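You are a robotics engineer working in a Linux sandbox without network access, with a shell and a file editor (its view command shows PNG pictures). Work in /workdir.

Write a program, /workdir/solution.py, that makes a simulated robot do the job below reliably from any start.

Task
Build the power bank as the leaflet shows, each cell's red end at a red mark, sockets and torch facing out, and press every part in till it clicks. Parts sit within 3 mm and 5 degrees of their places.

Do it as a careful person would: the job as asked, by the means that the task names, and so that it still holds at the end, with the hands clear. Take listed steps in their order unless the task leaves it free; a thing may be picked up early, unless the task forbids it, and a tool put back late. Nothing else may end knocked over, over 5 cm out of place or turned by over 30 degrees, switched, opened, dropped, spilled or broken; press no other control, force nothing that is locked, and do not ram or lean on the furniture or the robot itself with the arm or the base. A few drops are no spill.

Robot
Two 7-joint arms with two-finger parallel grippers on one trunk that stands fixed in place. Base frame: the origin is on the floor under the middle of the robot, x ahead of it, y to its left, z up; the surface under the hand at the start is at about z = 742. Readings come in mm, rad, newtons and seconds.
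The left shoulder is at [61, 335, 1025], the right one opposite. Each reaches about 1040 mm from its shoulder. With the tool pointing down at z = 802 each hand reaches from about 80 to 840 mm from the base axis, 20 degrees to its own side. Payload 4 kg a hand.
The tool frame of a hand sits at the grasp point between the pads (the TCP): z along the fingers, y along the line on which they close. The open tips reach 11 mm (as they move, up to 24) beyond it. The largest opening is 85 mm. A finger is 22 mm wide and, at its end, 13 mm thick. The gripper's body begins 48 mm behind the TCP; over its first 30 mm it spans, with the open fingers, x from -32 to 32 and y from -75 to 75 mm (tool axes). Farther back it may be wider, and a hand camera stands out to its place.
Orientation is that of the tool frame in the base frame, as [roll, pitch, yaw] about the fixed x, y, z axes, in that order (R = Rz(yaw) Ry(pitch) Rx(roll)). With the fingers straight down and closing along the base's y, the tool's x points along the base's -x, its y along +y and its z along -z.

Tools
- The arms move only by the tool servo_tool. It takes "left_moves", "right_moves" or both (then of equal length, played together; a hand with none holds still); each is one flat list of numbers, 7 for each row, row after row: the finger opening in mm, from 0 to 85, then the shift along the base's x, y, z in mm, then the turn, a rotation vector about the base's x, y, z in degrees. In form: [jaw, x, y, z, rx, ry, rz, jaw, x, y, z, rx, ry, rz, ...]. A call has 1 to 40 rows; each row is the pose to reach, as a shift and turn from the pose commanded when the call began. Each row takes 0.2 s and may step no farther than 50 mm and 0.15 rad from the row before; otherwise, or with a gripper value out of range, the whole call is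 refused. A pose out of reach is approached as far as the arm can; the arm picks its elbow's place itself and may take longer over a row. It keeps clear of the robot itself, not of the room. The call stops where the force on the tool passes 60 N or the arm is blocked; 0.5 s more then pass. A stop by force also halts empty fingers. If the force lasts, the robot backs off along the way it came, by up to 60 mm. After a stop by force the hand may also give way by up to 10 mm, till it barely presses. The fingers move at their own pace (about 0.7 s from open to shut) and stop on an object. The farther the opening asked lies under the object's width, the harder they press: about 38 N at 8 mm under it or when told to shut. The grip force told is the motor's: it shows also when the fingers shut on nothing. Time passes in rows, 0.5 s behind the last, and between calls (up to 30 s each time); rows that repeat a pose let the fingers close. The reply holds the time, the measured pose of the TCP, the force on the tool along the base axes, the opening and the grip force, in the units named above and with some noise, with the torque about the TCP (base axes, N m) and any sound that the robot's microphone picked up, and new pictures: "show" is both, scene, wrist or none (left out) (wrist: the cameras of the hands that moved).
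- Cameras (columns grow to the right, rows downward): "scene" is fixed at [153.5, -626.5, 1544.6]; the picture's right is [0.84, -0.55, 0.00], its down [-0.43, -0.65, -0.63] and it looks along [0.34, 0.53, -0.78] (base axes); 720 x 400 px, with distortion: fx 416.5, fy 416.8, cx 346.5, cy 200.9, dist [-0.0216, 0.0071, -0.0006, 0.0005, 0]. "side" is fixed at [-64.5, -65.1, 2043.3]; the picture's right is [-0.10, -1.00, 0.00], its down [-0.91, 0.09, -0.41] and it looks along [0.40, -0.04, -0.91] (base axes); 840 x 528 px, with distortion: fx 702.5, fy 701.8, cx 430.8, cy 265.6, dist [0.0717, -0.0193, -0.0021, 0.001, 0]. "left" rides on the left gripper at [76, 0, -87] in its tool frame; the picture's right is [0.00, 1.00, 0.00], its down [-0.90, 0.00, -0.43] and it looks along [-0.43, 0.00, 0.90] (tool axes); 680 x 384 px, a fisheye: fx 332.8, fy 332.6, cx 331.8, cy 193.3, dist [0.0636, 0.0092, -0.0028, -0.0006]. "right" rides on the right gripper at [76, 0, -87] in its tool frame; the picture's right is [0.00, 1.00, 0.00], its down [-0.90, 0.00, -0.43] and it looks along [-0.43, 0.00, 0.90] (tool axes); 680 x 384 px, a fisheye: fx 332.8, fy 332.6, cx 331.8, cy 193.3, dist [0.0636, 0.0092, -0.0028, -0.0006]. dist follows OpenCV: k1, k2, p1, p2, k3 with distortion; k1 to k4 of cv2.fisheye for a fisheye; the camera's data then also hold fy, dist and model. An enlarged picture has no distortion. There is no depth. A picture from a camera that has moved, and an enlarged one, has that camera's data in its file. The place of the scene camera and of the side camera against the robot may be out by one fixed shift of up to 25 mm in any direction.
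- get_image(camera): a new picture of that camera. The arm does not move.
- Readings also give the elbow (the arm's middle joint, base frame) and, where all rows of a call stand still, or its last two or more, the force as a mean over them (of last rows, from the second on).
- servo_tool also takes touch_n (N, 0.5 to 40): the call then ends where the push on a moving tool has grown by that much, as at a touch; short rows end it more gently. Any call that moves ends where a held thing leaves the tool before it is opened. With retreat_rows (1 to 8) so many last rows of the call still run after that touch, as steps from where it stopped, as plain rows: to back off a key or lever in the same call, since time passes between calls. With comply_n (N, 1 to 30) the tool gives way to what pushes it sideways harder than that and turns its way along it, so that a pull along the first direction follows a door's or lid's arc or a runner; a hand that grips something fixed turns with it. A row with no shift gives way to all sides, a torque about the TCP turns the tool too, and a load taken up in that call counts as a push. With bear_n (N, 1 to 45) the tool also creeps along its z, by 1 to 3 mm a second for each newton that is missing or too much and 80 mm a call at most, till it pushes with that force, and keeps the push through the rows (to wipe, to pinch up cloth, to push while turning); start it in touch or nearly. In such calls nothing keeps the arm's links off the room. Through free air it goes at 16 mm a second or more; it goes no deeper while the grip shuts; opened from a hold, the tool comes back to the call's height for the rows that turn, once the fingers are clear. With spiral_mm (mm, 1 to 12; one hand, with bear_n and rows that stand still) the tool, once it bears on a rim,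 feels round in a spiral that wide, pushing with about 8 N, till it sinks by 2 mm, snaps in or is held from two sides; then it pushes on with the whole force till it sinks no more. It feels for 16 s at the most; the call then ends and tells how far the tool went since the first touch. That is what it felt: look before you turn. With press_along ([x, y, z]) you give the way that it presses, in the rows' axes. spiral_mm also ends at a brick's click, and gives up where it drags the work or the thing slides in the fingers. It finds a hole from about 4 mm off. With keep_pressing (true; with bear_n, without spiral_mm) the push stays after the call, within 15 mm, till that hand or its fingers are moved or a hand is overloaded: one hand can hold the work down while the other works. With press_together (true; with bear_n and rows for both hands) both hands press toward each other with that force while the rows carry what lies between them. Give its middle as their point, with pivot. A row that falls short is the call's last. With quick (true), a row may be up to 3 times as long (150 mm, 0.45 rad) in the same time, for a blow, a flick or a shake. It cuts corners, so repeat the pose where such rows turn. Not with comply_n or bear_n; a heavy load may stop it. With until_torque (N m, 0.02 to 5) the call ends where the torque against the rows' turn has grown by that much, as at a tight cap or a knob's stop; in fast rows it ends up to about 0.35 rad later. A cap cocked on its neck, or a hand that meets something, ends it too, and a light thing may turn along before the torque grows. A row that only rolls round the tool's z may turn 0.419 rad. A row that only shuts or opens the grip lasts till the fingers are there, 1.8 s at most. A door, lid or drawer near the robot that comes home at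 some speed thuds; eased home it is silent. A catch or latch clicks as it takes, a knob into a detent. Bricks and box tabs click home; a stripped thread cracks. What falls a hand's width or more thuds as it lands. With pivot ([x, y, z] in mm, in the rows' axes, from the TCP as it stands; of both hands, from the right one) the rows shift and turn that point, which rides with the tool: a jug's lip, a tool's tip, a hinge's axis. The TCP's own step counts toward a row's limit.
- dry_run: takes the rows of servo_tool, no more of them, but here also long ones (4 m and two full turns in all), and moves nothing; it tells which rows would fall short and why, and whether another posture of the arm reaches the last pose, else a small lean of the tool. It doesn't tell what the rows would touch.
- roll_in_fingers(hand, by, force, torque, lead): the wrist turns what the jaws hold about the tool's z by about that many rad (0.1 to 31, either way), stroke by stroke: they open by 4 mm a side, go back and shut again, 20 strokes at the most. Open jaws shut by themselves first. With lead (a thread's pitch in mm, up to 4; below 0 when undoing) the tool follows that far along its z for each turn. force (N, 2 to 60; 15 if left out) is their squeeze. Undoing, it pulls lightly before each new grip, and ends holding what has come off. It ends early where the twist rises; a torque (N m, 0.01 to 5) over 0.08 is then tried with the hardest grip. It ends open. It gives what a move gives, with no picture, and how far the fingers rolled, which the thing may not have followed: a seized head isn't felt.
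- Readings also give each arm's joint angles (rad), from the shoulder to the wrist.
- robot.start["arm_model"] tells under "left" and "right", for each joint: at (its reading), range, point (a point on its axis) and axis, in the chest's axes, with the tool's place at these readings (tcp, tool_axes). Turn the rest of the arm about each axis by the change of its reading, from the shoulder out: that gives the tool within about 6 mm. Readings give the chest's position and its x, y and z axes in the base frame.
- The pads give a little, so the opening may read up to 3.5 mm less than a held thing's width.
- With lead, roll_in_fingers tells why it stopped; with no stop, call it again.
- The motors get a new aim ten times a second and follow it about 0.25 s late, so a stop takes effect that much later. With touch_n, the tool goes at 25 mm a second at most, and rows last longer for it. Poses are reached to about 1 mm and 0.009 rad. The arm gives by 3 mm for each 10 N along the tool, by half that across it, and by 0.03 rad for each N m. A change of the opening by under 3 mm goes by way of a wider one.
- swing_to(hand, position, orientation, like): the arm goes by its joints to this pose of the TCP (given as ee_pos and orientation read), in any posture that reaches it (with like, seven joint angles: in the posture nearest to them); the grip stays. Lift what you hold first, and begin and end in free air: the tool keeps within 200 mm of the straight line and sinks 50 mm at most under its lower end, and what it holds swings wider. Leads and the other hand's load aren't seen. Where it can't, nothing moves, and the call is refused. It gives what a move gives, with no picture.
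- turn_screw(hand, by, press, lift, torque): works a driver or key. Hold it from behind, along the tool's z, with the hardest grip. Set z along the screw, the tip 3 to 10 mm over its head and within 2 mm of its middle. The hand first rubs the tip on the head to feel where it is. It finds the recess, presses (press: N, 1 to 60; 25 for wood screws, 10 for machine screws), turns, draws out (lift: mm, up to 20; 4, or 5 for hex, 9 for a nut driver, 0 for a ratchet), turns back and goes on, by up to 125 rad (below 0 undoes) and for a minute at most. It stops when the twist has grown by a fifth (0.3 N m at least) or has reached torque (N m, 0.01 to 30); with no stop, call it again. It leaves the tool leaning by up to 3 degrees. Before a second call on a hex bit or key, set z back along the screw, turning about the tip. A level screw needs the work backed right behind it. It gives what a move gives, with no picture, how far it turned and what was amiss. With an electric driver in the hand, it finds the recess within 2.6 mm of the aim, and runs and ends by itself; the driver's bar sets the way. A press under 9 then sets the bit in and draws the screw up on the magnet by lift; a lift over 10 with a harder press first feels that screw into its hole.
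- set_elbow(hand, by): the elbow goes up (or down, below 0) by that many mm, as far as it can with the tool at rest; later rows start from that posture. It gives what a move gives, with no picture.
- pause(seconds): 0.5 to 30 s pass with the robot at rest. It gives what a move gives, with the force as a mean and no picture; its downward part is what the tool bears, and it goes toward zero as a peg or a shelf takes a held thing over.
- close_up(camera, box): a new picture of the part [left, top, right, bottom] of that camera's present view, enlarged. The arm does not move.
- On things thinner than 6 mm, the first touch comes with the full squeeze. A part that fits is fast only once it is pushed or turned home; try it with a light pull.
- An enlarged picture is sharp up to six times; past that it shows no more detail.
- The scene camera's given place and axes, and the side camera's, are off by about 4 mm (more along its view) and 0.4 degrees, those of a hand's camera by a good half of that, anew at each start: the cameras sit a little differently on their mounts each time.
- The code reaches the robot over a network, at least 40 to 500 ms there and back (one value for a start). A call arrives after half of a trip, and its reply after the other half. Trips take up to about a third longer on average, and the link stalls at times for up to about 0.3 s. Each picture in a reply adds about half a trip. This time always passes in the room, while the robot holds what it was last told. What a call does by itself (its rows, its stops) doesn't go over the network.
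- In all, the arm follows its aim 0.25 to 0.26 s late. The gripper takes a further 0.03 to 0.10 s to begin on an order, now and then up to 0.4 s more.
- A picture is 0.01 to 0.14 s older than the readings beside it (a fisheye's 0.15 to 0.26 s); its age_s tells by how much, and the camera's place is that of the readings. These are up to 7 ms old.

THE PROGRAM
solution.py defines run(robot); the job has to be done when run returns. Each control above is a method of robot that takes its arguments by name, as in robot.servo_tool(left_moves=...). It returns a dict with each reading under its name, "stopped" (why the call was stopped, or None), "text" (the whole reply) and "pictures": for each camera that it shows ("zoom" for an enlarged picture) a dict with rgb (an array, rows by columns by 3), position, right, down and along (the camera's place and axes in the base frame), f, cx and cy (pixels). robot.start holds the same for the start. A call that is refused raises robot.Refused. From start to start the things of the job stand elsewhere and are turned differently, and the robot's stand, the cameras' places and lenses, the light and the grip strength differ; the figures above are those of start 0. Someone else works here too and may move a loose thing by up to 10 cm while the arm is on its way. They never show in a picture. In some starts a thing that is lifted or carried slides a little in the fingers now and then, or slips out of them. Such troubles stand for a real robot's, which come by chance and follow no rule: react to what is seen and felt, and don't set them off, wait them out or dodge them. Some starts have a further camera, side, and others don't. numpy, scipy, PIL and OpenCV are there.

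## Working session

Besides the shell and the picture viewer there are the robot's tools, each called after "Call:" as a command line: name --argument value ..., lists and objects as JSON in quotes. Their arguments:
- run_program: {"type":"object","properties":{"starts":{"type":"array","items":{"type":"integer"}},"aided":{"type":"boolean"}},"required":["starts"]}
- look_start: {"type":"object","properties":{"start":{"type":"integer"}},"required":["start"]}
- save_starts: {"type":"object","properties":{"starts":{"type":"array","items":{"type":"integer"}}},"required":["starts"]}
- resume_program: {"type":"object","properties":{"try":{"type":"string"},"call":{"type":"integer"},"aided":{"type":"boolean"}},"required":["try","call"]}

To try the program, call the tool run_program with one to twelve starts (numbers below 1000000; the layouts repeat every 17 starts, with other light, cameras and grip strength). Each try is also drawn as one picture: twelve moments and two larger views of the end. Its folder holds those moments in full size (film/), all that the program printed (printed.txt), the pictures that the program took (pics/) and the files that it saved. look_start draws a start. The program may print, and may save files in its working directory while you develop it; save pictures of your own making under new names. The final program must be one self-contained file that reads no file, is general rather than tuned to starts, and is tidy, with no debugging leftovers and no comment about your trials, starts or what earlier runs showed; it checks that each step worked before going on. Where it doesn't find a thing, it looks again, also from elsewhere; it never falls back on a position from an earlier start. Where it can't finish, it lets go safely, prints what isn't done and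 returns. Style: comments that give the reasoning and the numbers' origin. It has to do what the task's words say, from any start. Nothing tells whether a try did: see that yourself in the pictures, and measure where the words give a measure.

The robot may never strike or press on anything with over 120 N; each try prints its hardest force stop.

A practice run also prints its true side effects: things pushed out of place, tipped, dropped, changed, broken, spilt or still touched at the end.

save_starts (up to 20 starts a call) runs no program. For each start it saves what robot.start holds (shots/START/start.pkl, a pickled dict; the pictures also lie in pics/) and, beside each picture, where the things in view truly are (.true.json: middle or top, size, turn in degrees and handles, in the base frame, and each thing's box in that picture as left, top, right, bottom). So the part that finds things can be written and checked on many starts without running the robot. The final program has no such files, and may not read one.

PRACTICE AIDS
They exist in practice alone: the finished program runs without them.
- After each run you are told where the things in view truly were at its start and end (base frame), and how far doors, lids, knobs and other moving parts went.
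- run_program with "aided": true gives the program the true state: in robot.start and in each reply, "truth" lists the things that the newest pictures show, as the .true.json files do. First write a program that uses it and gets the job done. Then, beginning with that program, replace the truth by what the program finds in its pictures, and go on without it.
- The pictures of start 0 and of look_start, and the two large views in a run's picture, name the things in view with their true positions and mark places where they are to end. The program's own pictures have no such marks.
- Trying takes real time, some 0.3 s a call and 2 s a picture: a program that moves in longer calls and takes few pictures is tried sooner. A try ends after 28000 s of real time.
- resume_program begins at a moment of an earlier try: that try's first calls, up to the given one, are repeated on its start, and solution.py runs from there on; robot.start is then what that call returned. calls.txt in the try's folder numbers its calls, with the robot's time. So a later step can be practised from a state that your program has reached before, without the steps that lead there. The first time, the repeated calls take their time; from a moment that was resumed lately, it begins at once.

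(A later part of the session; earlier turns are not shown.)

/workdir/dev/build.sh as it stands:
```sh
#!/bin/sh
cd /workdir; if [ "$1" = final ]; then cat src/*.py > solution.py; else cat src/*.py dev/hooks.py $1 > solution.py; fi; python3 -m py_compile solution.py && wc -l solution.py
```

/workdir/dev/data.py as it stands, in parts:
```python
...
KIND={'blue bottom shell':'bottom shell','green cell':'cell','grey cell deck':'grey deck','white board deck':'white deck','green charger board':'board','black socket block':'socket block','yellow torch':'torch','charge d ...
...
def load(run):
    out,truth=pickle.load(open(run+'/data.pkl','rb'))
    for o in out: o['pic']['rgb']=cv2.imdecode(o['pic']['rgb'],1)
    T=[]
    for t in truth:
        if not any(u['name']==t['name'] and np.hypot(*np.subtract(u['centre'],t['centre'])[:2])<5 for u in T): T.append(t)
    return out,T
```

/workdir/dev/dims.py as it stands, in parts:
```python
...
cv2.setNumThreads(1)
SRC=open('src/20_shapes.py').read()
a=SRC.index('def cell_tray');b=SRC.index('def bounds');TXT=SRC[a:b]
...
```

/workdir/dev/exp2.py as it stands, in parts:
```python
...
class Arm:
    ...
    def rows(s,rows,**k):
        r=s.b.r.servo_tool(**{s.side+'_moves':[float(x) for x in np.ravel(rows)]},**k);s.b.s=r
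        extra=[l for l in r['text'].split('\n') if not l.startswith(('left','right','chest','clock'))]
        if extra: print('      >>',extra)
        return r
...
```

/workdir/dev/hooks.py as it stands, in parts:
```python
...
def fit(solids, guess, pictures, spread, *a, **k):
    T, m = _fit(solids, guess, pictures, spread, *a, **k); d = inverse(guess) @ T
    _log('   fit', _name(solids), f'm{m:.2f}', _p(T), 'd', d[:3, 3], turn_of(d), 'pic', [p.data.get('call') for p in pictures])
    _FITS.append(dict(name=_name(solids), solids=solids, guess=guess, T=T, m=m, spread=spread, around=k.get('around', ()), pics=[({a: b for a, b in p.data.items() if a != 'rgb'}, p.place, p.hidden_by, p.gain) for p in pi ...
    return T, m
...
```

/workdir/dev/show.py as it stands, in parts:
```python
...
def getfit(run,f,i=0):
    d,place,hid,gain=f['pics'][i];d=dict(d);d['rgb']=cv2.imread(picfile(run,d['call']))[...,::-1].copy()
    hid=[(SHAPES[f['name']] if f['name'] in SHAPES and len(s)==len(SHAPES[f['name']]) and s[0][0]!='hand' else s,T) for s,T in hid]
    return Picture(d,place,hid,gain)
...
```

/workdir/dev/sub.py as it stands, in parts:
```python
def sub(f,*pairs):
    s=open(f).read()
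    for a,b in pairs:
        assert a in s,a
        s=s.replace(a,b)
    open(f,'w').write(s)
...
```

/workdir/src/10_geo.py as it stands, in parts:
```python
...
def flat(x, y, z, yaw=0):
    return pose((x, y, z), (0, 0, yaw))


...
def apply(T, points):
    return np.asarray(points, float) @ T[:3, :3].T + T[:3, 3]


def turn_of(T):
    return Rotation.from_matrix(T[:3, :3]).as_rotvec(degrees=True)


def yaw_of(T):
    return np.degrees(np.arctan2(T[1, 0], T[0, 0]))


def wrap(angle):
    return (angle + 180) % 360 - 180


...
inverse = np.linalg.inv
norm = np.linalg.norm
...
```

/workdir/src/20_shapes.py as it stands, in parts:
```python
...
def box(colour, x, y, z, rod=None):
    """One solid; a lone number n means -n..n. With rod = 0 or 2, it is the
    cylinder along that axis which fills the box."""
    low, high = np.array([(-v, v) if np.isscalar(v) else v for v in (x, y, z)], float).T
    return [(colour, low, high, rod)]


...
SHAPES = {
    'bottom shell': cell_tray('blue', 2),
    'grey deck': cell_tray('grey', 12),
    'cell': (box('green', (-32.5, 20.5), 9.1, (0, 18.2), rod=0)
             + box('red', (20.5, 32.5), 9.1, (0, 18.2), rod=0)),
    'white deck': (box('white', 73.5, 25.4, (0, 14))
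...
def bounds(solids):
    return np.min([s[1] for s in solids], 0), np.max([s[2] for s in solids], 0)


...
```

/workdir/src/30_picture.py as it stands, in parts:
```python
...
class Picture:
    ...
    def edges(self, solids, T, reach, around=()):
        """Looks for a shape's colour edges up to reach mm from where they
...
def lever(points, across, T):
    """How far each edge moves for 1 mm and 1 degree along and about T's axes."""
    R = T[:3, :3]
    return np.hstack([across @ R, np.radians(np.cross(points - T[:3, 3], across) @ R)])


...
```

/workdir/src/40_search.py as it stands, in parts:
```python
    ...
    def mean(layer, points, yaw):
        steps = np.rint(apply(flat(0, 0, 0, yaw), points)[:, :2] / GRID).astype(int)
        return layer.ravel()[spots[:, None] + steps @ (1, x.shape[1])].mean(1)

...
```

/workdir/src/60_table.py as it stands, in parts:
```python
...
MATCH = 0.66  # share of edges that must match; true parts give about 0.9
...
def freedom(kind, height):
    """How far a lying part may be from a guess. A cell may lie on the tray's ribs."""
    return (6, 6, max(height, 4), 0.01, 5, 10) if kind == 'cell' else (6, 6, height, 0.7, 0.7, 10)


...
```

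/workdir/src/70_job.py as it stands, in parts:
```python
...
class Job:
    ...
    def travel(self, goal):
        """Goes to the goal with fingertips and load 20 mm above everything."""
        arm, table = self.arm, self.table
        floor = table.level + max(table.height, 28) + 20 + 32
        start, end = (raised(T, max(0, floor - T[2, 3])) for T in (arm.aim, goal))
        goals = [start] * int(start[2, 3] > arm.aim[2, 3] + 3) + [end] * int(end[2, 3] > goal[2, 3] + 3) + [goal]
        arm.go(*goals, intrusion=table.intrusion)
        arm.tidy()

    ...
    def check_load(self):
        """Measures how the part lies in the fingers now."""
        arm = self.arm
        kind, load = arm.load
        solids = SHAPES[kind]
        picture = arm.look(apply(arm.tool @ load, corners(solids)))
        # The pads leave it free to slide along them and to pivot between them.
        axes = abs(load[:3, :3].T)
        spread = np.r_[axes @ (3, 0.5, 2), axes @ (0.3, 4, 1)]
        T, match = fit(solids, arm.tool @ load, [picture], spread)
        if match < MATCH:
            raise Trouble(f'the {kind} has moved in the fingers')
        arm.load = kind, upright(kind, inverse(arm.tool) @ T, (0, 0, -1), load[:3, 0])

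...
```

View /workdir/tmp/a.png

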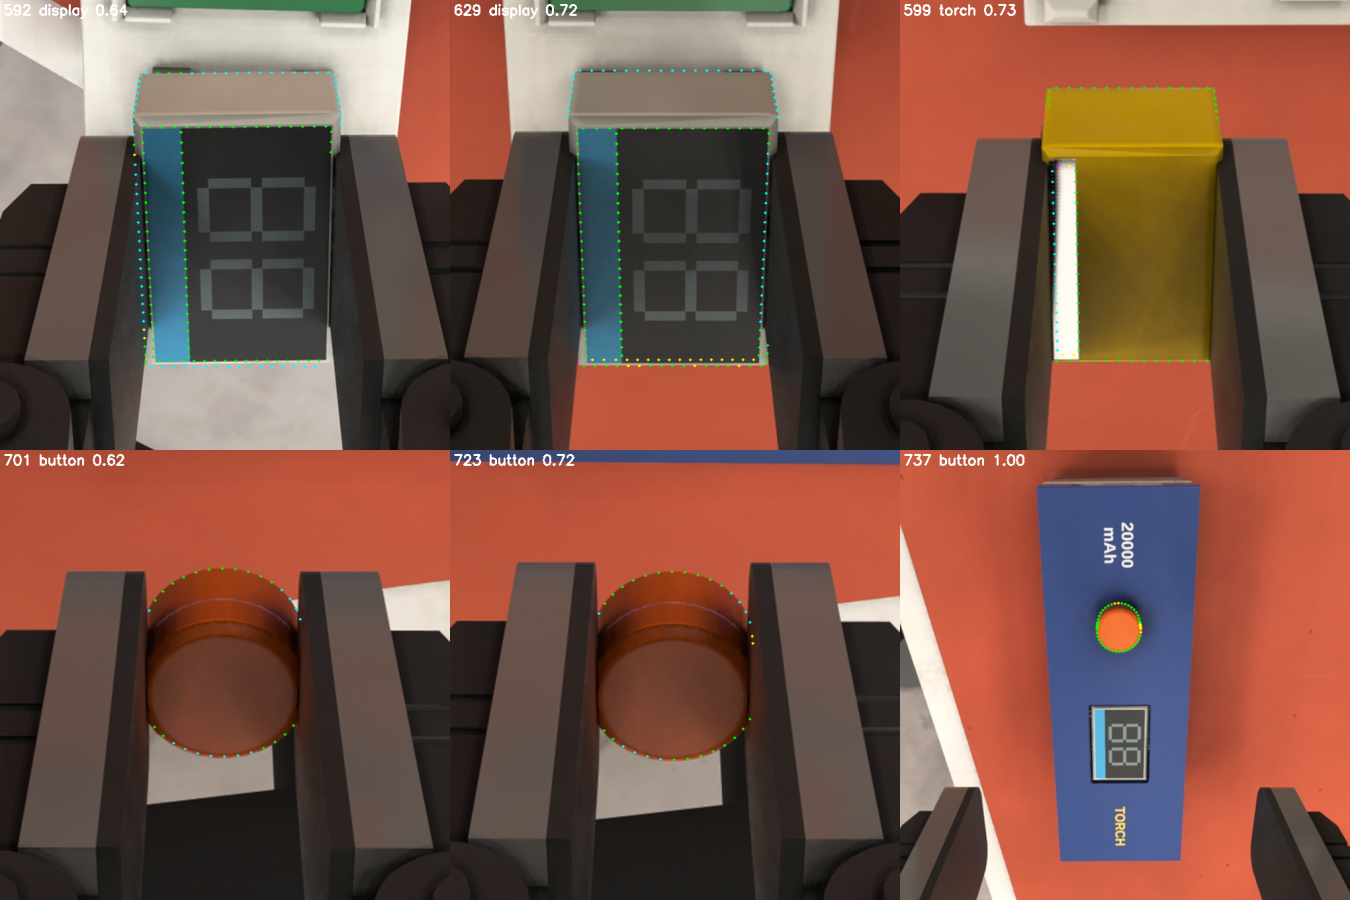

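```bash
cd /workdir; for r in 016_start0 016_start105; do echo $r; grep -E "mount|level" runs/$r/trace.txt | cut -c1-150; grep -B1 -E "\] (place|TROUBLE in carry)" runs/$r/trace.txt | grep fit | sed -E 's/\[[^]]*\] y[-0-9.]* //' | cut -c1-120 | head -16; done
```

```text
016_start0
[17 52] level 741.6
[40 94] mount right [ 73.34   0.66 -81.23] [ 385.32 -175.32  741.6 ] y-148.1 t0.0 0.99
[137 239] mount left [ 74.82  -0.24 -84.99] [ 385.37 -175.22  741.6 ] y-148.8 t0.0 0.99
[184 310]    fit cell m0.86 t1.6 d [ 0.86  0.87 -0.07] [-0.05 -1.64  0.47] pic [183]
[213 355]    fit cell m0.89 t1.5 d [ 0.99  0.68 -0.53] [-0.04 -1.68  0.92] pic [212]
[251 416]    fit cell m0.82 t1.6 d [ 1.81  0.72 -1.12] [-0.04 -1.8   0.53] pic [250]
[279 463]    fit cell m0.88 t1.4 d [ 2.39  0.69 -2.81] [-0.04 -1.56  0.49] pic [278]
[326 547]    fit grey deck m0.96 t0.4 d [ 0.18  0.64 -0.42] [-0.03 -0.21  0.08] pic [325]
[353 593]    fit cell m0.86 t1.0 d [ 1.86  0.73 -2.27] [-0.04 -0.96  0.64] pic [352]
[382 644]    fit cell m0.99 t0.4 d [-0.14 -0.64  0.19] [0.04 0.27 1.  ] pic [381]
[409 695]    fit cell m0.99 t1.9 d [-1.95 -0.61 -1.91] [0.03 1.72 0.87] pic [408]
[437 748]    fit cell m0.88 t1.7 d [ 0.86  0.54 -0.89] [-0.03 -1.46  1.15] pic [436]
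[466 793]    fit white deck m0.90 t0.2 d [-0.23  0.67 -0.41] [-0.01 -0.07  0.26] pic [465]
[497 846]    fit board m0.87 t0.8 d [-0.76  1.41  0.62] [-0.12  0.55  0.42] pic [496]
[526 893]    fit socket block m0.81 t1.2 d [-1.15  0.6  -0.83] [ 0.92 -0.09  0.63] pic [525]
[566 963]    fit torch m0.72 t1.2 d [-1.14  0.47 -1.7 ] [-1.33 -0.08  0.14] pic [565]
[593 1002]    fit display m0.64 t0.4 d [ 0.03  1.37 -0.22] [-0.11 -0.55  1.57] pic [592]
[615 1035]    fit display m0.62 t0.5 d [-0.14  1.27 -0.24] [-0.1  -0.86  1.47] pic [614]
[639 1070]    fit display m0.63 t0.4 d [ 0.2   1.25 -0.21] [-0.09 -0.75  1.63] pic [638]
016_start105
[14 58] level 741.6999999999999
[35 101] mount right [ 75.92  -0.76 -83.67] [349.54  22.48 741.7 ] y-98.3 t0.1 0.98
[116 233] mount left [ 76.14  -0.69 -85.06] [349.53  22.36 741.7 ] y-98.4 t0.1 0.99
[152 289]    fit cell m0.93 t0.1 d [-0.08  0.21  0.54] [-0.01  0.1  -0.12] pic [151]
[177 336]    fit cell m0.88 t1.2 d [ 2.   -0.39 -2.06] [ 0.02 -1.73 -0.02] pic [176]
[211 401]    fit cell m0.89 t0.1 d [ 2.06 -0.39 -2.14] [ 0.02  0.21 -0.24] pic [210]
[249 473]    fit cell m0.89 t0.3 d [ 1.4  -0.43 -1.48] [ 0.03 -0.17 -0.4 ] pic [248]
[293 536]    fit grey deck m1.00 t0.2 d [ 0.12 -0.54  0.08] [ 0.1  -0.19 -0.12] pic [292]
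[318 587]    fit cell m0.88 t1.2 d [ 1.98 -0.46 -1.99] [ 0.03 -1.39 -0.31] pic [317]
[379 689]    fit cell m0.85 t1.2 d [ 0.52 -0.4  -0.52] [ 0.02 -1.43 -0.14] pic [378]
[433 794]    fit cell m0.98 t2.9 d [-2.77  0.36 -3.13] [-0.02  2.8  -0.47] pic [432]
[488 885]    fit cell m0.89 t0.7 d [ 1.47 -0.43 -1.83] [ 0.02 -1.01 -0.2 ] pic [487]
[514 927]    fit white deck m0.95 t0.2 d [-0.16 -0.39 -0.07] [ 0.13  0.37 -0.14] pic [513]
[541 978]    fit board m0.88 t0.3 d [ 0.63  0.23 -0.24] [-0.05  0.44 -0.2 ] pic [540]
[568 1026]    fit socket block m0.98 t0.8 d [ 0.2   0.32 -1.5 ] [0.99 0.   0.01] pic [567]
[600 1090]    fit torch m0.73 t1.9 d [ 0.14  0.43 -1.04] [-2.12  0.02 -0.19] pic [599]
[630 1140]    fit display m0.72 t1.2 d [-0.95 -0.23  0.2 ] [ 0.01  0.87 -0.05] pic [629]
[673 1216]    fit top shell m0.90 t1.2 d [-0.44 -0.81  1.79] [-0.12  1.04  0.37] pic [672]
[702 1261]    fit button m0.62 t1.2 d [1.14 0.12 0.44] [-0.    0.14  0.  ] pic [701]
```

```bash
cd /workdir; cat dev/data.py | head -30; cat > dev/inhand.py <<'E'
"""inhand.py run... : truth against prior and fit for the loads"""
import sys;sys.path[:0]=['/workdir/dev']
from show import *
for run in sorted(sum([glob.glob('/workdir/runs/'+a) for a in sys.argv[1:]],[])):
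    log,F=pickle.load(open(run+'/log.pkl','rb'));print(run)
    for f in F:
        d,place,hid,g=f['pics'][0]
        if len(hid)<2 or f['name']=='stack' or f['name']=='button': continue
        tr=log[d['call']-1][2].get('truth') or []
        ts=[t for t in tr if KIND.get(t['name'])==f['name']]
        if not ts: continue
        mid=np.mean(bounds(SHAPES[f['name']]),0)*(0,0,1)
        t=min(ts,key=lambda t:norm(np.array(t['centre'])-apply(f['T'],mid)))
        tool=hid[0][1]
        e=lambda T:(apply(T,mid)-t['centre'])@tool[:3,:3]
        print(d['call'],f"{f['name']:12s} m{f['m']:.2f}",'prior',e(f['guess']),'fit',e(f['T']),'yaw',np.array([wrap(yaw_of(T)-t['yaw']) for T in (f['guess'],f['T'])]),{k:v for k,v in t.items() if 'tilt' in k or 'lean' in k})
E
python3 dev/inhand.py '016*'; python3 -c "
import pickle
log,F=pickle.load(open('/workdir/runs/016_start0/log.pkl','rb'))
print([t for t in log[591][2]['truth'] if 'disp' in t['name']]); print(log[591][2].keys())"
```

```text
import pickle,glob,cv2,numpy as np
KIND={'blue bottom shell':'bottom shell','green cell':'cell','grey cell deck':'grey deck','white board deck':'white deck','green charger board':'board','black socket block':'socket block','yellow torch':'torch','charge display':'display','blue top shell':'top shell'}
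RUNS=sorted(glob.glob('/workdir/runs/01[23]_start*'))
def load(run):
    out,truth=pickle.load(open(run+'/data.pkl','rb'))
    for o in out: o['pic']['rgb']=cv2.imdecode(o['pic']['rgb'],1)
    T=[]
    for t in truth:
        if not any(u['name']==t['name'] and np.hypot(*np.subtract(u['centre'],t['centre'])[:2])<5 for u in T): T.append(t)
    return out,T
/workdir/runs/016_start0
181 bottom shell m0.81 prior [0.2  0.38 0.9 ] fit [-0.67  0.96  0.92] yaw [1.17 1.2 ] {'tilt': 0}
183 cell         m0.86 prior [-0.95 -0.14  2.75] fit [-1.56  0.73  2.82] yaw [-0.    0.46] {'tilt': 4}
212 cell         m0.89 prior [0.59 0.2  0.56] fit [-0.14  0.88  1.09] yaw [-0.2   0.72] {'tilt': 5}
250 cell         m0.82 prior [0.44 0.19 1.11] fit [-1.08  0.91  2.23] yaw [-0.31  0.22] {'tilt': 5}
278 cell         m0.88 prior [ 1.4  -0.43 -0.85] fit [-0.74  0.26  1.96] yaw [0.4  0.89] {'tilt': 5}
325 grey deck    m0.96 prior [-0.36 -0.09  0.89] fit [-0.49  0.56  1.31] yaw [0.54 0.63] {'tilt': 0}
352 cell         m0.86 prior [ 0.78  0.01 -0.92] fit [-0.92  0.75  1.35] yaw [-0.51  0.13] {'tilt': 89}
381 cell         m0.99 prior [-1.84 -0.66  3.56] fit [-1.93 -0.01  3.37] yaw [0.09 1.1 ] {'tilt': 178}
408 cell         m0.99 prior [-0.33 -0.    1.85] fit [-2.01  0.61  3.77] yaw [-0.59  0.3 ] {'tilt': 3}
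436 cell         m0.88 prior [-0.56 -0.3   1.53] fit [-1.18  0.25  2.42] yaw [-0.74  0.41] {'tilt': 5}
465 white deck   m0.90 prior [0.18 0.23 2.25] fit [0.43 0.9  2.66] yaw [1.03 1.29] {'tilt': 0}
496 board        m0.87 prior [-0.75 -0.47  0.76] fit [-0.04  0.94  0.14] yaw [0.8  1.22] {'tilt': 1}
525 socket block m0.81 prior [0.22 0.12 1.56] fit [-0.3   1.28  2.39] yaw [-0.5   0.13] {'tilt': 1}
565 torch        m0.72 prior [-1.07  0.26  1.84] fit [-1.69  1.41  3.54] yaw [0.1  0.24] {'tilt': 0}
592 display      m0.64 prior [ 0.97 -0.07  1.06] fit [0.99 1.31 1.29] yaw [-0.22  1.35] {'tilt': 0}
614 display      m0.62 prior [ 0.2  -0.12  0.35] fit [0.41 1.16 0.59] yaw [-0.57  0.91] {'tilt': 1}
638 display      m0.63 prior [0.82 0.13 0.45] fit [0.69 1.38 0.67] yaw [-0.39  1.23] {'tilt': 0}
661 display      m0.62 prior [0.15 0.33 0.35] fit [0.55 1.53 0.52] yaw [0.32 1.48] {'tilt': 0}
683 display      m0.66 prior [-0.15  0.01  1.07] fit [0.54 1.28 1.16] yaw [0.38 1.48] {'tilt': 0}
706 display      m0.64 prior [0.11 0.29 1.84] fit [0.25 1.52 1.53] yaw [0.21 1.22] {'tilt': 1}
729 display      m0.63 prior [ 0.43 -0.02  0.37] fit [0.82 1.19 0.49] yaw [0.43 1.67] {'tilt': 0}
754 display      m0.63 prior [-0.71  0.16  1.53] fit [-0.5   1.23  1.67] yaw [-0.28  1.2 ] {'tilt': 2}
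/workdir/runs/016_start105
149 bottom shell m1.00 prior [0.69 0.37 0.8 ] fit [0.7  0.39 0.59] yaw [-0.41 -0.48] {'tilt': 0}
151 cell         m0.93 prior [-1.21  0.15  3.87] fit [-1.28 -0.05  3.33] yaw [ 0.08 -0.04] {'tilt': 0}
176 cell         m0.88 prior [ 0.72  0.49 -0.2 ] fit [-1.01  0.1   1.86] yaw [-0.41 -0.43] {'tilt': 4}
210 cell         m0.89 prior [ 1.1  -0.17 -0.37] fit [-1.   -0.56  1.77] yaw [ 0.08 -0.16] {'tilt': 4}
248 cell         m0.89 prior [ 1.43  0.26 -0.25] fit [ 0.05 -0.17  1.22] yaw [ 0.31 -0.09] {'tilt': 4}
292 grey deck    m1.00 prior [ 0.2  -0.09  0.51] fit [ 0.13 -0.65  0.43] yaw [-0.58 -0.7 ] {'tilt': 0}
317 cell         m0.88 prior [ 1.4   0.41 -0.33] fit [-0.35 -0.05  1.66] yaw [0.42 0.11] {'tilt': 4}
378 cell         m0.85 prior [-0.39 -0.4   1.66] fit [-0.68 -0.8   2.19] yaw [ 0.07 -0.07] {'tilt': 134}
432 cell         m0.98 prior [0.5  0.43 0.35] fit [-1.82  0.07  3.49] yaw [ 0.39 -0.08] {'tilt': 3}
487 cell         m0.89 prior [ 0.79 -0.2  -0.94] fit [-0.52 -0.63  0.89] yaw [0.3 0.1] {'tilt': 90}
513 white deck   m0.95 prior [0.43 0.55 1.92] fit [0.53 0.14 1.99] yaw [ 0.07 -0.06] {'tilt': 1}
540 board        m0.88 prior [-0.1   0.31  0.3 ] fit [0.57 0.07 0.54] yaw [ 0.16 -0.04] {'tilt': 0}
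567 socket block m0.98 prior [0.2  0.4  0.33] fit [-0.03  0.2   1.83] yaw [0.37 0.38] {'tilt': 1}
599 torch        m0.73 prior [-0.05 -0.11  1.49] fit [-0.7  -0.24  2.53] yaw [-0.03 -0.22] {'tilt': 1}
629 display      m0.72 prior [ 0.38 -0.04  0.66] fit [ 1.25 -0.27  0.47] yaw [-0.53 -0.58] {'tilt': 0}
672 top shell    m0.90 prior [ 0.3  -0.43  1.17] fit [ 0.56 -1.22 -0.62] yaw [0.02 0.38] {'tilt': 1}
[{'name': 'charge display', 'centre': [347.0, -186.0, 846.0], 'size': [32.0, 21.0, 10.0], 'yaw': -145.0, 'tilt': 0, 'foot_top_z': [840.0, 851.0]}]
dict_keys(['stopped', '5.19 times; it has an f, cx and cy of its own', 'truth'])
```

```bash
cd /workdir; grep -n -B3 -A12 "left the tool" runs/016_start105/trace.txt | cut -c1-170 | grep -v "settle\|tidy" | head -60; python3 - <<'E'
import pickle,numpy as np
log,F=pickle.load(open('/workdir/runs/016_start105/log.pkl','rb'))
for i,(n,k,r) in enumerate(log):
    if r.get('stopped') and 'left the tool' in r['stopped']:
        for j in (i-2,i-1,i):
            n,k,r=log[j];s='left' if 'left_moves' in k else 'right'
            m=np.reshape(k[s+'_moves'],(-1,7));print(j+1,r['clock'],len(m),m[-1].round(),r[s+'_ee_pos'],r[s+'_opening'],r.get('heard'))
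E
```

```text
250-[338 627]    feel 4 free tool-goal [-0.71  0.06  0.23] z 775.5 F [-0.7  1.1  0. ]
251-[339 628]    grip 0 18.8 F [ 0.1 -0.7  0.1]
252-[340 630] carry
253:[341 634]    STOPPED stopped in row 17 (left hand): the held thing left the tool; the commanded pose is now the measured one
254-[341 634] TROUBLE in go the part slipped out of the fingers
255-[341 634] recover
256-[347 640]    fit cell m0.93 [354.6  284.72 745.87] y95.9 t5.0 d [-3.02  3.4   4.17] [0.01 5.03 5.89] pic [346]
257-[347 640]    fit cell m0.31 [354.78 287.74 747.56] y-85.3 t0.1 d [ 0.   -3.22  5.86] [0.01 0.11 4.72] pic [346]
258-[347 640] pick
259-[347 640]   plan 0.0 left [(0, 0), ('left', 0)]  open 30 [443.25 277.16 748.85] y125.7 t5.4 tool [  4.35   3.13 136.36]
260-[350 644]    fit cell m0.95 [444.67 275.61 747.92] y126.4 t3.1 d [-2.17 -0.24 -0.73] [-0.    8.47  0.68] pic [349]
261-[353 648]    fit cell m0.94 [444.45 275.68 747.54] y126.7 t2.8 d [ 0.21  0.13 -0.37] [-0.   -0.32  0.28] pic [352]
262-[353 648]    fit cell m0.94 [444.55 275.65 747.74] y126.6 t3.2 d [-0.1  -0.06  0.19] [-0.    0.39 -0.13] pic [352, 349]
264-[354 651]    feel 4 free tool-goal [ 0.04  1.   -0.79] z 777.0 F [ 0.5 -0.5 -0.9]
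265-[355 652]    grip 0 18.6 F [-0.6 -0.5 -0.4]
266-[356 654] carry
267:[357 658]    STOPPED stopped in row 21 (left hand): the held thing left the tool; the commanded pose is now the measured one
268-[357 658] TROUBLE in go the part slipped out of the fingers
269-[357 658] recover
270-[363 665]    fit cell m0.97 [405.42 113.46 735.89] y-169.7 t0.3 d [-0.85  3.35 -5.81] [ 0.   -0.32  0.3 ] pic [362]
271-[363 665]    fit cell m0.34 [405.9  113.88 738.17] y10.4 t0.3 d [ 1.39 -3.02 -3.53] [ 0.   -0.32  0.44] pic [362]
272-[363 665] pick
273-[363 665]   plan 0.0 left [(0, 0), ('left', 0)]  open 30 [405.42 113.46 735.89] y-169.7 t0.3 tool [ -0.06   0.31 222.02]
274-[366 669]    fit cell m0.90 [405.75 114.7  739.9 ] y-169.6 t3.8 d [-0.52 -1.17  4.02] [0.   4.1  0.08] pic [365]
275-[369 673]    fit cell m0.91 [405.51 114.81 740.04] y-169.6 t3.6 d [ 0.2  -0.15  0.15] [-0.   -0.16 -0.03] pic [368]
276-[369 673]    fit cell m0.89 [406.08 114.85 740.7 ] y-169.6 t3.8 d [-0.6   0.07  0.62] [0.   0.14 0.02] pic [368, 365]
278-[371 677]    feel 4 free tool-goal [-0.04  0.11 -0.03] z 770.7 F [-0.5 -0.1  0.3]
279-[372 679]    grip 0 18.5 F [-0.1 -0.5  1.1]
--
354-[456 842]    feel 4 free tool-goal [-1.21  1.28 -1.23] z 769.5 F [0.6 0.2 0.2]
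355-[457 843]    grip 0 18.1 F [ 0.3  0.2 -0.5]
356-[458 844] carry
357:[459 848]    STOPPED stopped in row 15 (left hand): the held thing left the tool; the commanded pose is now the measured one
358-[459 848] TROUBLE in go the part slipped out of the fingers
359-[459 848] recover
360-[463 852] pick
361-[463 852] find
362-[464 855]    go left [2.4 2.1 1.3] [  57.   29.   33.   84.  -16.   72. -112.] F [ 0.4 -0.8  0. ]
363-[470 860]    fit cell m0.94 [432.12 109.53 739.05] y-108.1 t4.2 d [-1.31 -0.35 -2.65] [-0.02  4.18  1.93] pic [469]
364-[470 860]    fit cell m0.38 [432.09 109.09 741.09] y72.2 t0.8 d [ 0.88  0.23 -0.61] [-0.09  0.75  2.2 ] pic [469]
365-[470 860]   plan 0.0 left [(0, 0), ('left', 0)]  open 30 [432.11 109.54 739.05] y-108.1 t4.2 tool [  3.98  -1.3  285.59]
366-[471 862]    go left [ 1.81  2.39 -0.33] [ 53.  32.  28. 104. -14.  48. -92.] F [-0.9  0.1 -0.5]
367-[473 864]    fit cell m0.88 [431.29 109.44 741.33] y-107.8 t4.6 d [ 0.18 -0.75  2.29] [0.   0.39 0.24] pic [472]
368-[476 867]    fit cell m0.92 [430.65 108.59 740.48] y-107.9 t4.1 d [ 1.07 -0.35 -0.76] [ 0.   -0.48 -0.02] pic [475]
369-[476 867]    fit cell m0.87 [431.32 109.83 742.32] y-107.8 t4.5 d [-1.51  0.26  1.74] [-0.    0.36  0.01] pic [475, 472]
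339 628.4 2 [ 0.  0.  0.  0.  0.  0. -0.] [379.7, 291.0, 775.6] 18.8 None
340 629.8 4 [ 0.  0.  1. 12.  0. -0. -0.] [380.5, 292.0, 788.7] 18.8 None
341 633.9 40 [   0.  -24. -253.   55.    1.    6.  179.] [373.3, 215.2, 838.6] 0.0 None
355 652.2 2 [ 0.  0.  0.  0. -0.  0. -0.] [443.5, 278.1, 777.1] 18.6 None
356 653.7 4 [ 0. -0.  1. 12.  0.  0. -0.] [443.2, 278.4, 788.6] 18.6 None
357 658.5 31 [   0.  -86. -240.   51.   -1.    4.  135.] [383.1, 108.9, 840.1] 0.0 None
457 842.8 2 [ 0.  0.  0.  0. -0. -0.  0.] [556.4, 262.9, 769.6] 18.1 None
458 844.3 4 [ 0. -0. -1. 12. -0.  0.  0.] [555.8, 262.2, 781.3] 18.1 None
459 848.0 19 [   0. -210. -293.   58.   -4.    1.   -1.] [371.4, 5.1, 839.5] 0.1 None
```

```bash
cd /workdir; python3 dev/show.py 016_start105 368 475 176 151; python3 - <<'E'
import pickle,numpy as np
log,F=pickle.load(open('/workdir/runs/016_start105/log.pkl','rb'))
for c in (368,475,176,151): print(c,[t for t in log[c-1][2]['truth'] if 'cell' in t['name'] and 'deck' not in t['name']])
E
```

```text
368 [{'name': 'green cell', 'centre': [330.0, 296.0, 755.0], 'size': [65.0, 18.0, 18.0], 'yaw': -97.0, 'tilt': 1, 'foot_top_z': [746.0, 764.0]}, {'name': 'green cell', 'centre': [354.0, 285.0, 755.0], 'size': [65.0, 18.0, 18.0], 'yaw': 95.0, 'tilt': 0, 'foot_top_z': [746.0, 765.0]}, {'name': 'green cell', 'centre': [406.0, 115.0, 751.0], 'size': [65.0, 18.0, 18.0], 'yaw': -169.0, 'tilt': 136, 'foot_top_z': [738.0, 764.0]}, {'name': 'green cell', 'centre': [350.0, -12.0, 754.0], 'size': [65.0, 18.0, 18.0], 'yaw': -99.0, 'tilt': 2, 'foot_top_z': [745.0, 764.0]}, {'name': 'green cell', 'centre': [360.0, 58.0, 754.0], 'size': [65.0, 18.0, 18.0], 'yaw': -99.0, 'tilt': 0, 'foot_top_z': [745.0, 763.0]}, {'name': 'green cell', 'centre': [328.0, -9.0, 754.0], 'size': [65.0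, 18.0, 18.0], 'yaw': -98.0, 'tilt': 2, 'foot_top_z': [745.0, 764.0]}, {'name': 'green cell', 'centre': [338.0, 61.0, 754.0], 'size': [65.0, 18.0, 18.0], 'yaw': -98.0, 'tilt': 8, 'foot_top_z': [744.0, 765.0]}, {'name': 'green cell', 'centre': [338.0, 61.0, 776.0], 'size': [65.0, 18.0, 18.0], 'yaw': -98.0, 'tilt': 6, 'foot_top_z': [766.0, 786.0]}]
475 [{'name': 'green cell', 'centre': [431.0, 108.0, 751.0], 'size': [65.0, 18.0, 18.0], 'yaw': -107.0, 'tilt': 88, 'foot_top_z': [742.0, 761.0]}, {'name': 'green cell', 'centre': [328.0, -10.0, 776.0], 'size': [65.0, 18.0, 18.0], 'yaw': -98.0, 'tilt': 3, 'foot_top_z': [767.0, 786.0]}, {'name': 'green cell', 'centre': [361.0, 57.0, 776.0], 'size': [65.0, 18.0, 18.0], 'yaw': -99.0, 'tilt': 135, 'foot_top_z': [763.0, 789.0]}, {'name': 'green cell', 'centre': [350.0, -14.0, 754.0], 'size': [65.0, 18.0, 18.0], 'yaw': -99.0, 'tilt': 2, 'foot_top_z': [745.0, 764.0]}, {'name': 'green cell', 'centre': [361.0, 57.0, 754.0], 'size': [65.0, 18.0, 18.0], 'yaw': -99.0, 'tilt': 0, 'foot_top_z': [745.0, 763.0]}, {'name': 'green cell', 'centre': [328.0, -10.0, 754.0], 'size': [65.0, 18.0, 18.0], 'yaw': -98.0, 'tilt': 2, 'foot_top_z': [745.0, 764.0]}, {'name': 'green cell', 'centre': [339.0, 60.0, 754.0], 'size': [65.0, 18.0, 18.0], 'yaw': -98.0, 'tilt': 8, 'foot_top_z': [744.0, 765.0]}, {'name': 'green cell', 'centre': [339.0, 60.0, 776.0], 'size': [65.0, 18.0, 18.0], 'yaw': -98.0, 'tilt': 4, 'foot_top_z': [767.0, 786.0]}]
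176 [{'name': 'green cell', 'centre': [330.0, 296.0, 755.0], 'size': [65.0, 18.0, 18.0], 'yaw': -98.0, 'tilt': 0, 'foot_top_z': [746.0, 764.0]}, {'name': 'green cell', 'centre': [380.0, 290.0, 755.0], 'size': [65.0, 18.0, 18.0], 'yaw': 82.0, 'tilt': 0, 'foot_top_z': [746.0, 764.0]}, {'name': 'green cell', 'centre': [444.0, 276.0, 758.0], 'size': [65.0, 18.0, 18.0], 'yaw': 127.0, 'tilt': 2, 'foot_top_z': [747.0, 768.0]}, {'name': 'green cell', 'centre': [567.0, 181.0, 751.0], 'size': [65.0, 18.0, 18.0], 'yaw': 32.0, 'tilt': 0, 'foot_top_z': [742.0, 760.0]}, {'name': 'green cell', 'centre': [363.0, 33.0, 798.0], 'size': [65.0, 18.0, 18.0], 'yaw': -98.0, 'tilt': 4, 'foot_top_z': [786.0, 809.0]}, {'name': 'green cell', 'centre': [387.0, 180.0, 755.0], 'size': [65.0, 18.0, 18.0], 'yaw': 58.0, 'tilt': 0, 'foot_top_z': [746.0, 764.0]}, {'name': 'green cell', 'centre': [343.0, 57.0, 754.0], 'size': [65.0, 18.0, 18.0], 'yaw': -98.0, 'tilt': 9, 'foot_top_z': [744.0, 765.0]}, {'name': 'green cell', 'centre': [467.0, 187.0, 755.0], 'size': [65.0, 18.0, 18.0], 'yaw': 82.0, 'tilt': 0, 'foot_top_z': [746.0, 764.0]}]
151 [{'name': 'green cell', 'centre': [330.0, 296.0, 755.0], 'size': [65.0, 18.0, 18.0], 'yaw': -98.0, 'tilt': 0, 'foot_top_z': [746.0, 764.0]}, {'name': 'green cell', 'centre': [380.0, 290.0, 755.0], 'size': [65.0, 18.0, 18.0], 'yaw': 82.0, 'tilt': 0, 'foot_top_z': [746.0, 764.0]}, {'name': 'green cell', 'centre': [444.0, 276.0, 758.0], 'size': [65.0, 18.0, 18.0], 'yaw': 127.0, 'tilt': 2, 'foot_top_z': [747.0, 768.0]}, {'name': 'green cell', 'centre': [567.0, 181.0, 751.0], 'size': [65.0, 18.0, 18.0], 'yaw': 32.0, 'tilt': 0, 'foot_top_z': [742.0, 760.0]}, {'name': 'green cell', 'centre': [319.0, 207.0, 755.0], 'size': [65.0, 18.0, 18.0], 'yaw': -98.0, 'tilt': 0, 'foot_top_z':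 [746.0, 764.0]}, {'name': 'green cell', 'centre': [387.0, 180.0, 755.0], 'size': [65.0, 18.0, 18.0], 'yaw': 57.0, 'tilt': 0, 'foot_top_z': [746.0, 764.0]}, {'name': 'green cell', 'centre': [348.0, 77.0, 802.0], 'size': [65.0, 18.0, 18.0], 'yaw': -98.0, 'tilt': 0, 'foot_top_z': [792.0, 811.0]}, {'name': 'green cell', 'centre': [467.0, 187.0, 755.0], 'size': [65.0, 18.0, 18.0], 'yaw': 82.0, 'tilt': 0, 'foot_top_z': [746.0, 764.0]}]
```

View /workdir/tmp/a.png

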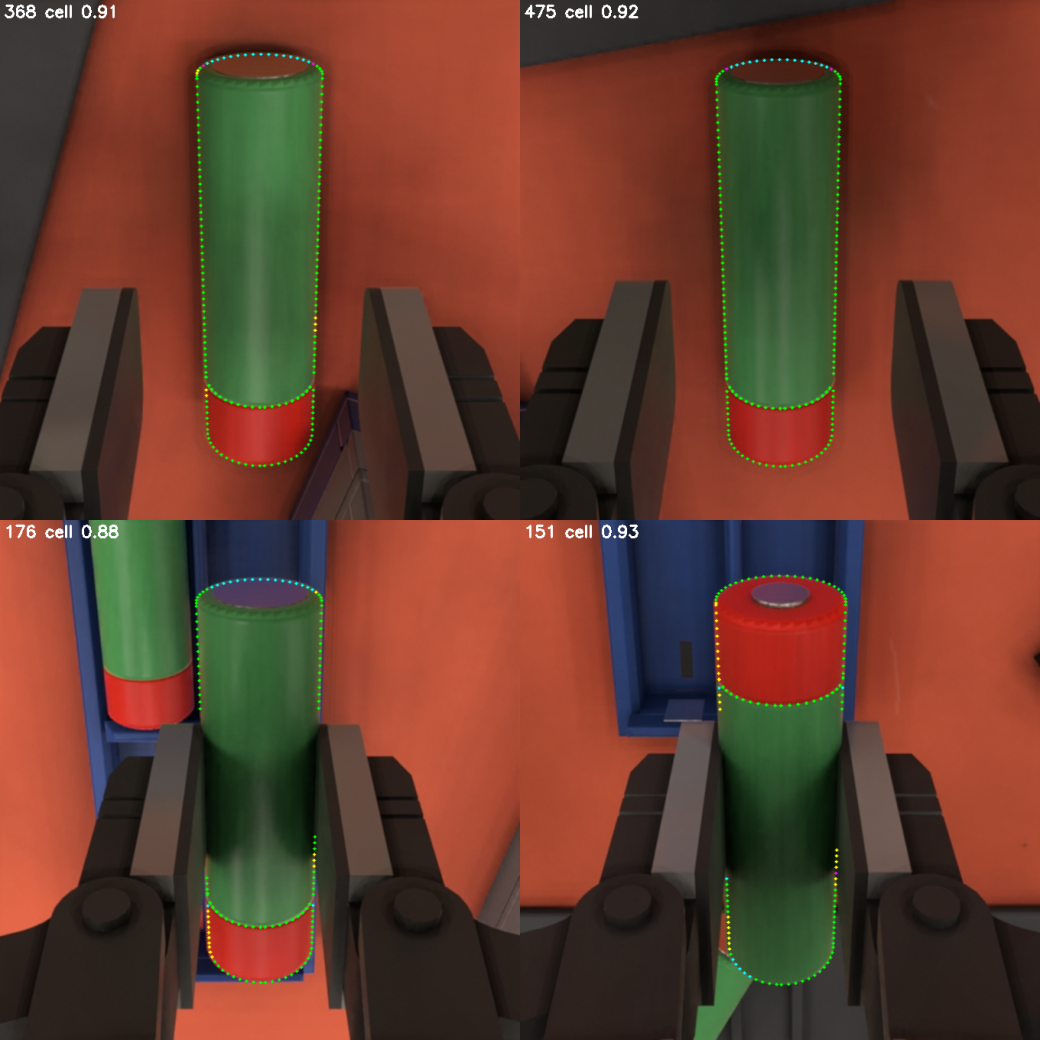

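```bash
cd /workdir; cat > dev/cellfit.py <<'E'
import sys;sys.path[:0]=['/workdir/dev']
from show import *
from scipy.optimize import least_squares
data=[]
for run in sorted(glob.glob('/workdir/runs/016*')):
    log,F=pickle.load(open(run+'/log.pkl','rb'))
    for f in F:
        if f['name']=='cell' and len(f['pics'])==2:
            tr=[t for t in log[f['pics'][0][0]['call']-1][2]['truth'] if t['name']=='green cell']
            t=min(tr,key=lambda t:norm(np.array(t['centre'])-f['T'][:3,3]))
            if t['centre'][2] in (751,755): data.append(([getfit(run,f,0),getfit(run,f,1)],f['T'],t))
print(len(data))
def cell(rg,rr,x0,xr,x1,rd):
    c=9.2
    return (box('green',(x0,xr),rg,(c-rg,c+rg),rod=0)+box('red',(xr,x1),rr,(c-rr,c+rr),rod=0)+box('none',(x0-.05,x0),rd,(c-rd,c+rd),rod=0))
p=np.array([9.1,9.2,-32.5,20.5,32.5,7.5])
Ts=[flat(*T[:2,3],t['centre'][2]-9.2,yaw_of(T)) for _,T,t in data]
for it in range(5):
    s=cell(*p);rows=[];n=len(data)
    for i,(pics,_,t) in enumerate(data):
        Ts[i],m=fit(s,Ts[i],pics,(3,3,3,.001,.001,3),(2,1.2))
        for pc in pics:
            P,A,Fo,C=pc.edges(s,Ts[i],1.0);L=apply(inverse(Ts[i]),P)-(0,0,9.2);a=A@Ts[i][:3,:3]
            r=np.hypot(L[:,1],L[:,2]);rad=(a[:,1]*L[:,1]+a[:,2]*L[:,2])/r;J=np.zeros((len(P),6+4*n))
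            near=lambda u,v,e=.02:abs(u-v)<e
            disc=near(r,p[5]);red=(L[:,0]>p[3]-.01)&near(r,p[1],.005)
            J[:,5]=rad*disc;J[:,1]=rad*red;J[:,0]=rad*~disc*~red
            J[:,2]=a[:,0]*near(L[:,0],p[2],.1);J[:,3]=a[:,0]*near(L[:,0],p[3]);J[:,4]=a[:,0]*near(L[:,0],p[4])
            J[:,6+4*i:10+4*i]=lever(P,A,Ts[i])[:,[0,1,2,5]];w=C/(1+(Fo/.3)**2);rows.append((J*w[:,None],Fo*w))
    J,y=map(np.concatenate,zip(*rows));reg=np.zeros((2,J.shape[1]));reg[0,[2,4]]=100;reg[1,[2,4]]=(-3,3)
    d=np.linalg.lstsq(np.vstack([J,reg]),np.r_[y,-100*(p[2]+p[4]),3*(65-p[4]+p[2])],rcond=None)[0];p+=d[:6];print(p,'z err',np.mean([T[2,3]+9.2-t['centre'][2] for T,(_,_,t) in zip(Ts,data)]))
s=cell(*p)
for (pics,T0,t),T in zip(data,Ts):
    out=[]
    for ps in ([pics[0]],[pics[1]],pics):
        U,m=fit(s,T,ps,freedom('cell',1));out+= [np.degrees(np.arcsin(U[2,0])),U[2,3]+9.2-t['centre'][2],m]
    print(np.array(out),'old',np.degrees(np.arcsin(T0[2,0])).round(1))
E
python3 dev/cellfit.py
```

```text
17
[  9.19   9.21 -32.29  20.56  32.29   7.23] z err -2.027705931210241
[  9.22   9.21 -32.16  20.59  32.16   7.07] z err -2.2429268986406092
[  9.23   9.21 -32.08  20.61  32.08   7.  ] z err -2.18860903986593
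[  9.23   9.21 -32.05  20.62  32.05   6.98] z err -2.0886145690077322
[  9.24   9.21 -32.04  20.63  32.04   6.97] z err -2.0337813254168196
[-0.2  -1.6   0.87 -0.09 -3.08  0.9   0.51 -3.37  0.89] old -3.6
[-0.3  -1.49  0.87 -0.22 -2.29  0.89 -0.2  -1.84  0.88] old -4.8
[-0.51 -1.41  0.87 -0.24 -2.38  0.96 -0.06 -2.19  0.9 ] old -4.3
[-0.21 -1.57  0.86 -0.11 -1.75  0.93 -0.4  -1.22  0.88] old -4.4
[ 0.51 -2.32  0.84  0.28 -2.68  0.82  0.01 -2.59  0.83] old -4.5
[ 0.74 -2.56  1.    0.98 -3.05  1.    0.94 -2.68  1.  ] old 0.3
[-0.43 -0.99  0.87 -0.55 -1.79  0.89 -0.69 -1.1   0.87] old -4.2
[-0.56 -1.2   0.79 -0.59 -2.1   0.88 -1.02 -0.9   0.82] old -3.4
[-0.08 -1.75  0.81  0.23 -2.35  0.91 -0.87 -1.17  0.83] old -3.6
[-0.29 -1.16  0.86 -0.25 -1.5   0.91 -0.25 -1.41  0.9 ] old -3.9
[-0.28 -1.68  0.87 -0.17 -1.73  0.87 -0.   -2.24  0.86] old -4.0
[ 0.35 -1.96  0.81  0.79 -2.65  0.79  0.77 -2.44  0.8 ] old -3.8
[-0.32 -0.98  0.86 -0.09 -1.5   0.88 -0.36 -0.84  0.83] old -3.9
[ 0.92 -1.53  0.96  1.56 -1.64  0.97  0.51 -1.47  0.97] old 1.3
[ 1.07 -1.59  0.97  1.15 -2.41  1.    1.38 -1.83  0.99] old 3.0
[ 0.63 -2.51  0.8   0.9  -3.16  0.8   0.55 -2.42  0.8 ] old -3.9
[ 0.58 -2.1   0.84  0.59 -2.24  0.89 -0.1  -1.45  0.85] old -4.5
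```

```bash
cd /workdir; cat > dev/cellfit2.py <<'E'
import sys;sys.path[:0]=['/workdir/dev']
from show import *
def cell(r,x0,xr,x1,rd):
    return (box('green',(x0,xr),r,(0,2*r),rod=0)+box('red',(xr,x1),r,(0,2*r),rod=0)+box('none',(x0-.05,x0),rd,(r-rd,r+rd),rod=0))
old=SHAPES['cell'];s=cell(9.15,-31.8,20.45,31.8,6.9)
for run in sorted(glob.glob('/workdir/runs/016*')):
    log,F=pickle.load(open(run+'/log.pkl','rb'))
    for f in F:
        if f['name']!='cell': continue
        held=len(f['pics'][0][2])>1
        if not held and not f['around']: continue
        SHAPES['cell']=s;p=getfit(run,f)
        if held: p.hidden_by[1]=(s,p.hidden_by[1][1])
        T,m=fit(s,f['guess'],[p],f['spread'],around=f['around']);d=inverse(f['guess'])@T;d0=inverse(f['guess'])@f['T']
        e=''
        if held:
            tr=[t for t in log[f['pics'][0][0]['call']-1][2]['truth'] if t['name']=='green cell'];t=min(tr,key=lambda t:norm(np.array(t['centre'])-f['T'][:3,3]))
            e=f"err {(apply(T,(0,0,9.15))-t['centre'])@p.hidden_by[0][1][:3,:3]} tilt {t['tilt']}"
        print('held' if held else 'seat',f'{m:.2f}',d[:3,3],turn_of(d)[1:],'old',d0[:3,3],e,'redcam' if apply(inverse(T),p.eye)[0]>0 else '')
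E
python3 dev/cellfit2.py | sort
```

```text
held 0.75 [ 0.93  0.78 -1.57] [-4.07  0.89] old [ 1.86  0.73 -2.27] err [0.5  0.79 0.62] tilt 89 
held 0.75 [-0.33 -0.42  0.09] [-4.25 -0.27] old [ 0.52 -0.4  -0.52] err [ 0.63 -0.83  1.54] tilt 134 
held 0.76 [ 0.95 -0.41 -1.38] [-3.03 -0.26] old [ 2.06 -0.39 -2.14] err [ 0.63 -0.58  0.97] tilt 4 
held 0.76 [ 1.17  0.73 -0.69] [-5.2   0.62] old [ 1.81  0.72 -1.12] err [0.1  0.91 1.79] tilt 5 
held 0.77 [ 0.45 -0.42 -0.74] [-4.   -0.33] old [ 2.   -0.39 -2.06] err [0.9  0.07 0.5 ] tilt 4 
held 0.77 [ 0.61 -0.42 -1.04] [-3.5  -0.44] old [ 1.4  -0.43 -1.48] err [ 1.37 -0.15  0.76] tilt 4 
held 0.78 [ 1.26  0.72 -1.87] [-4.67  0.61] old [ 2.39  0.69 -2.81] err [0.89 0.29 1.  ] tilt 5 
held 0.79 [ 1.36 -0.47 -1.61] [-4.58 -0.08] old [ 1.98 -0.46 -1.99] err [ 0.78 -0.06  1.26] tilt 4 
held 0.80 [ 0.26  0.59 -0.51] [-4.89  1.22] old [ 0.86  0.54 -0.89] err [-0.03  0.29  2.03] tilt 5 
held 0.80 [0.28 0.87 0.35] [-4.93  0.46] old [ 0.86  0.87 -0.07] err [-0.44  0.73  2.39] tilt 4 
held 0.81 [ 0.9  -0.44 -1.49] [-4.58 -0.3 ] old [ 1.47 -0.43 -1.83] err [ 0.63 -0.64  0.53] tilt 90 
held 0.81 [0.14 0.74 0.13] [-4.68  1.05] old [ 0.99  0.68 -0.53] err [1.19 0.94 0.42] tilt 5 
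held 0.93 [1.37 0.32 2.43] [-0.3  -0.22] old [-0.08  0.21  0.54] err [ 0.11 -0.17  1.39] tilt 0 redcam
held 0.96 [-0.68 -0.58 -0.32] [1.3  0.94] old [-1.95 -0.61 -1.91] err [-0.8   0.58  2.12] tilt 3 redcam
held 0.97 [ 1.25 -0.68  1.98] [-0.17  0.88] old [-0.14 -0.64  0.19] err [-0.62  0.02  1.53] tilt 178 redcam
held 0.99 [-1.5   0.43 -1.55] [ 2.4  -0.56] old [-2.77  0.36 -3.13] err [-0.62 -0.    1.86] tilt 3 redcam
seat 0.90 [-0.11  0.18  0.04] [0.07 0.95] old [-0.2  0.2  0.2]  
seat 0.91 [-0.    0.18 -0.26] [0.09 0.72] old [-0.11  0.18  0.01]  
seat 0.92 [-0.16  0.14  0.12] [ 0.05 -0.42] old [-0.24  0.14  0.24]  
seat 0.93 [-0.02  0.15 -0.33] [-0.28  0.7 ] old [-0.14  0.17 -0.  ]  redcam
seat 0.93 [-0.03  0.18 -0.23] [ 0.08 -0.55] old [-0.16  0.19  0.03]  
seat 0.93 [-0.17 -0.   -0.06] [-0.1   0.34] old [-0.23 -0.01  0.16]  redcam
seat 0.94 [-0.26 -0.08  0.13] [ 0.05 -0.  ] old [-0.31 -0.13  0.16]  
seat 0.96 [-0.15 -0.04 -0.02] [0.08 0.65] old [-0.3  -0.05  0.24]  
seat 0.96 [-0.16 -0.05 -0.07] [-0.15 -0.11] old [-0.23 -0.05  0.14]  redcam
seat 0.97 [-0.3 -0.  -0. ] [-0.22 -0.01] old [-0.42 -0.03  0.22]  redcam
seat 0.99 [-0.77  0.06 -0.09] [0.03 0.44] old [-0.84  0.06  0.08]  
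seat 1.00 [-0.78  0.13 -0.12] [ 0.02 -0.27] old [-0.85  0.14  0.01]  
seat 1.00 [-0.85  0.02  0.06] [0.02 0.38] old [-0.92  0.03  0.22]  
seat 1.00 [-0.85  0.19  0.06] [-0.02 -0.86] old [-0.91  0.2   0.16]  
seat 1.00 [-0.94 -0.03  0.2 ] [ 0.03 -0.32] old [-0.96 -0.04  0.23]  
seat 1.00 [-1.01  0.22  0.16] [-0.   -0.48] old [-1.05  0.24  0.2 ]  
```

```bash
cd /workdir; cat dev/sub.py; python3 - <<'E'
import sys;sys.path[:0]=['dev']
from sub import *
sub('src/20_shapes.py',("""    'cell': (box('green', (-32.5, 20.5), 9.1, (0, 18.2), rod=0)
             + box('red', (20.5, 32.5), 9.1, (0, 18.2), rod=0)),""",
"""    'cell': (box('green', (-31.8, 20.45), 9.15, (0, 18.3), rod=0)
             + box('red', (20.45, 31.8), 9.15, (0, 18.3), rod=0)
             + box('none', (-31.85, -31.8), 6.9, (2.25, 16.05), rod=0)),  # a cap that mirrors the room"""))
sub('src/70_job.py',("""        T, match = fit(solids, arm.tool @ load, [picture], spread)
        if match < MATCH:
            raise""","""        T, match = fit(solids, arm.tool @ load, [picture], spread)
        if match < 0.5:
            raise"""),
("""        floor = table.level + max(table.height, 28) + 20 + 32""","""        floor = table.level + max(table.height, 28) + 12 + 32"""))
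E
dev/build.sh
```

```text
def sub(f,*pairs):
    s=open(f).read()
    for a,b in pairs:
        assert a in s,a
        s=s.replace(a,b)
    open(f,'w').write(s)
def between(f,a,b,new):
    s=open(f).read();i=s.index(a);j=s.index(b,i) if b else len(s)
    open(f,'w').write(s[:i]+new+s[j:])
1319 solution.py
```

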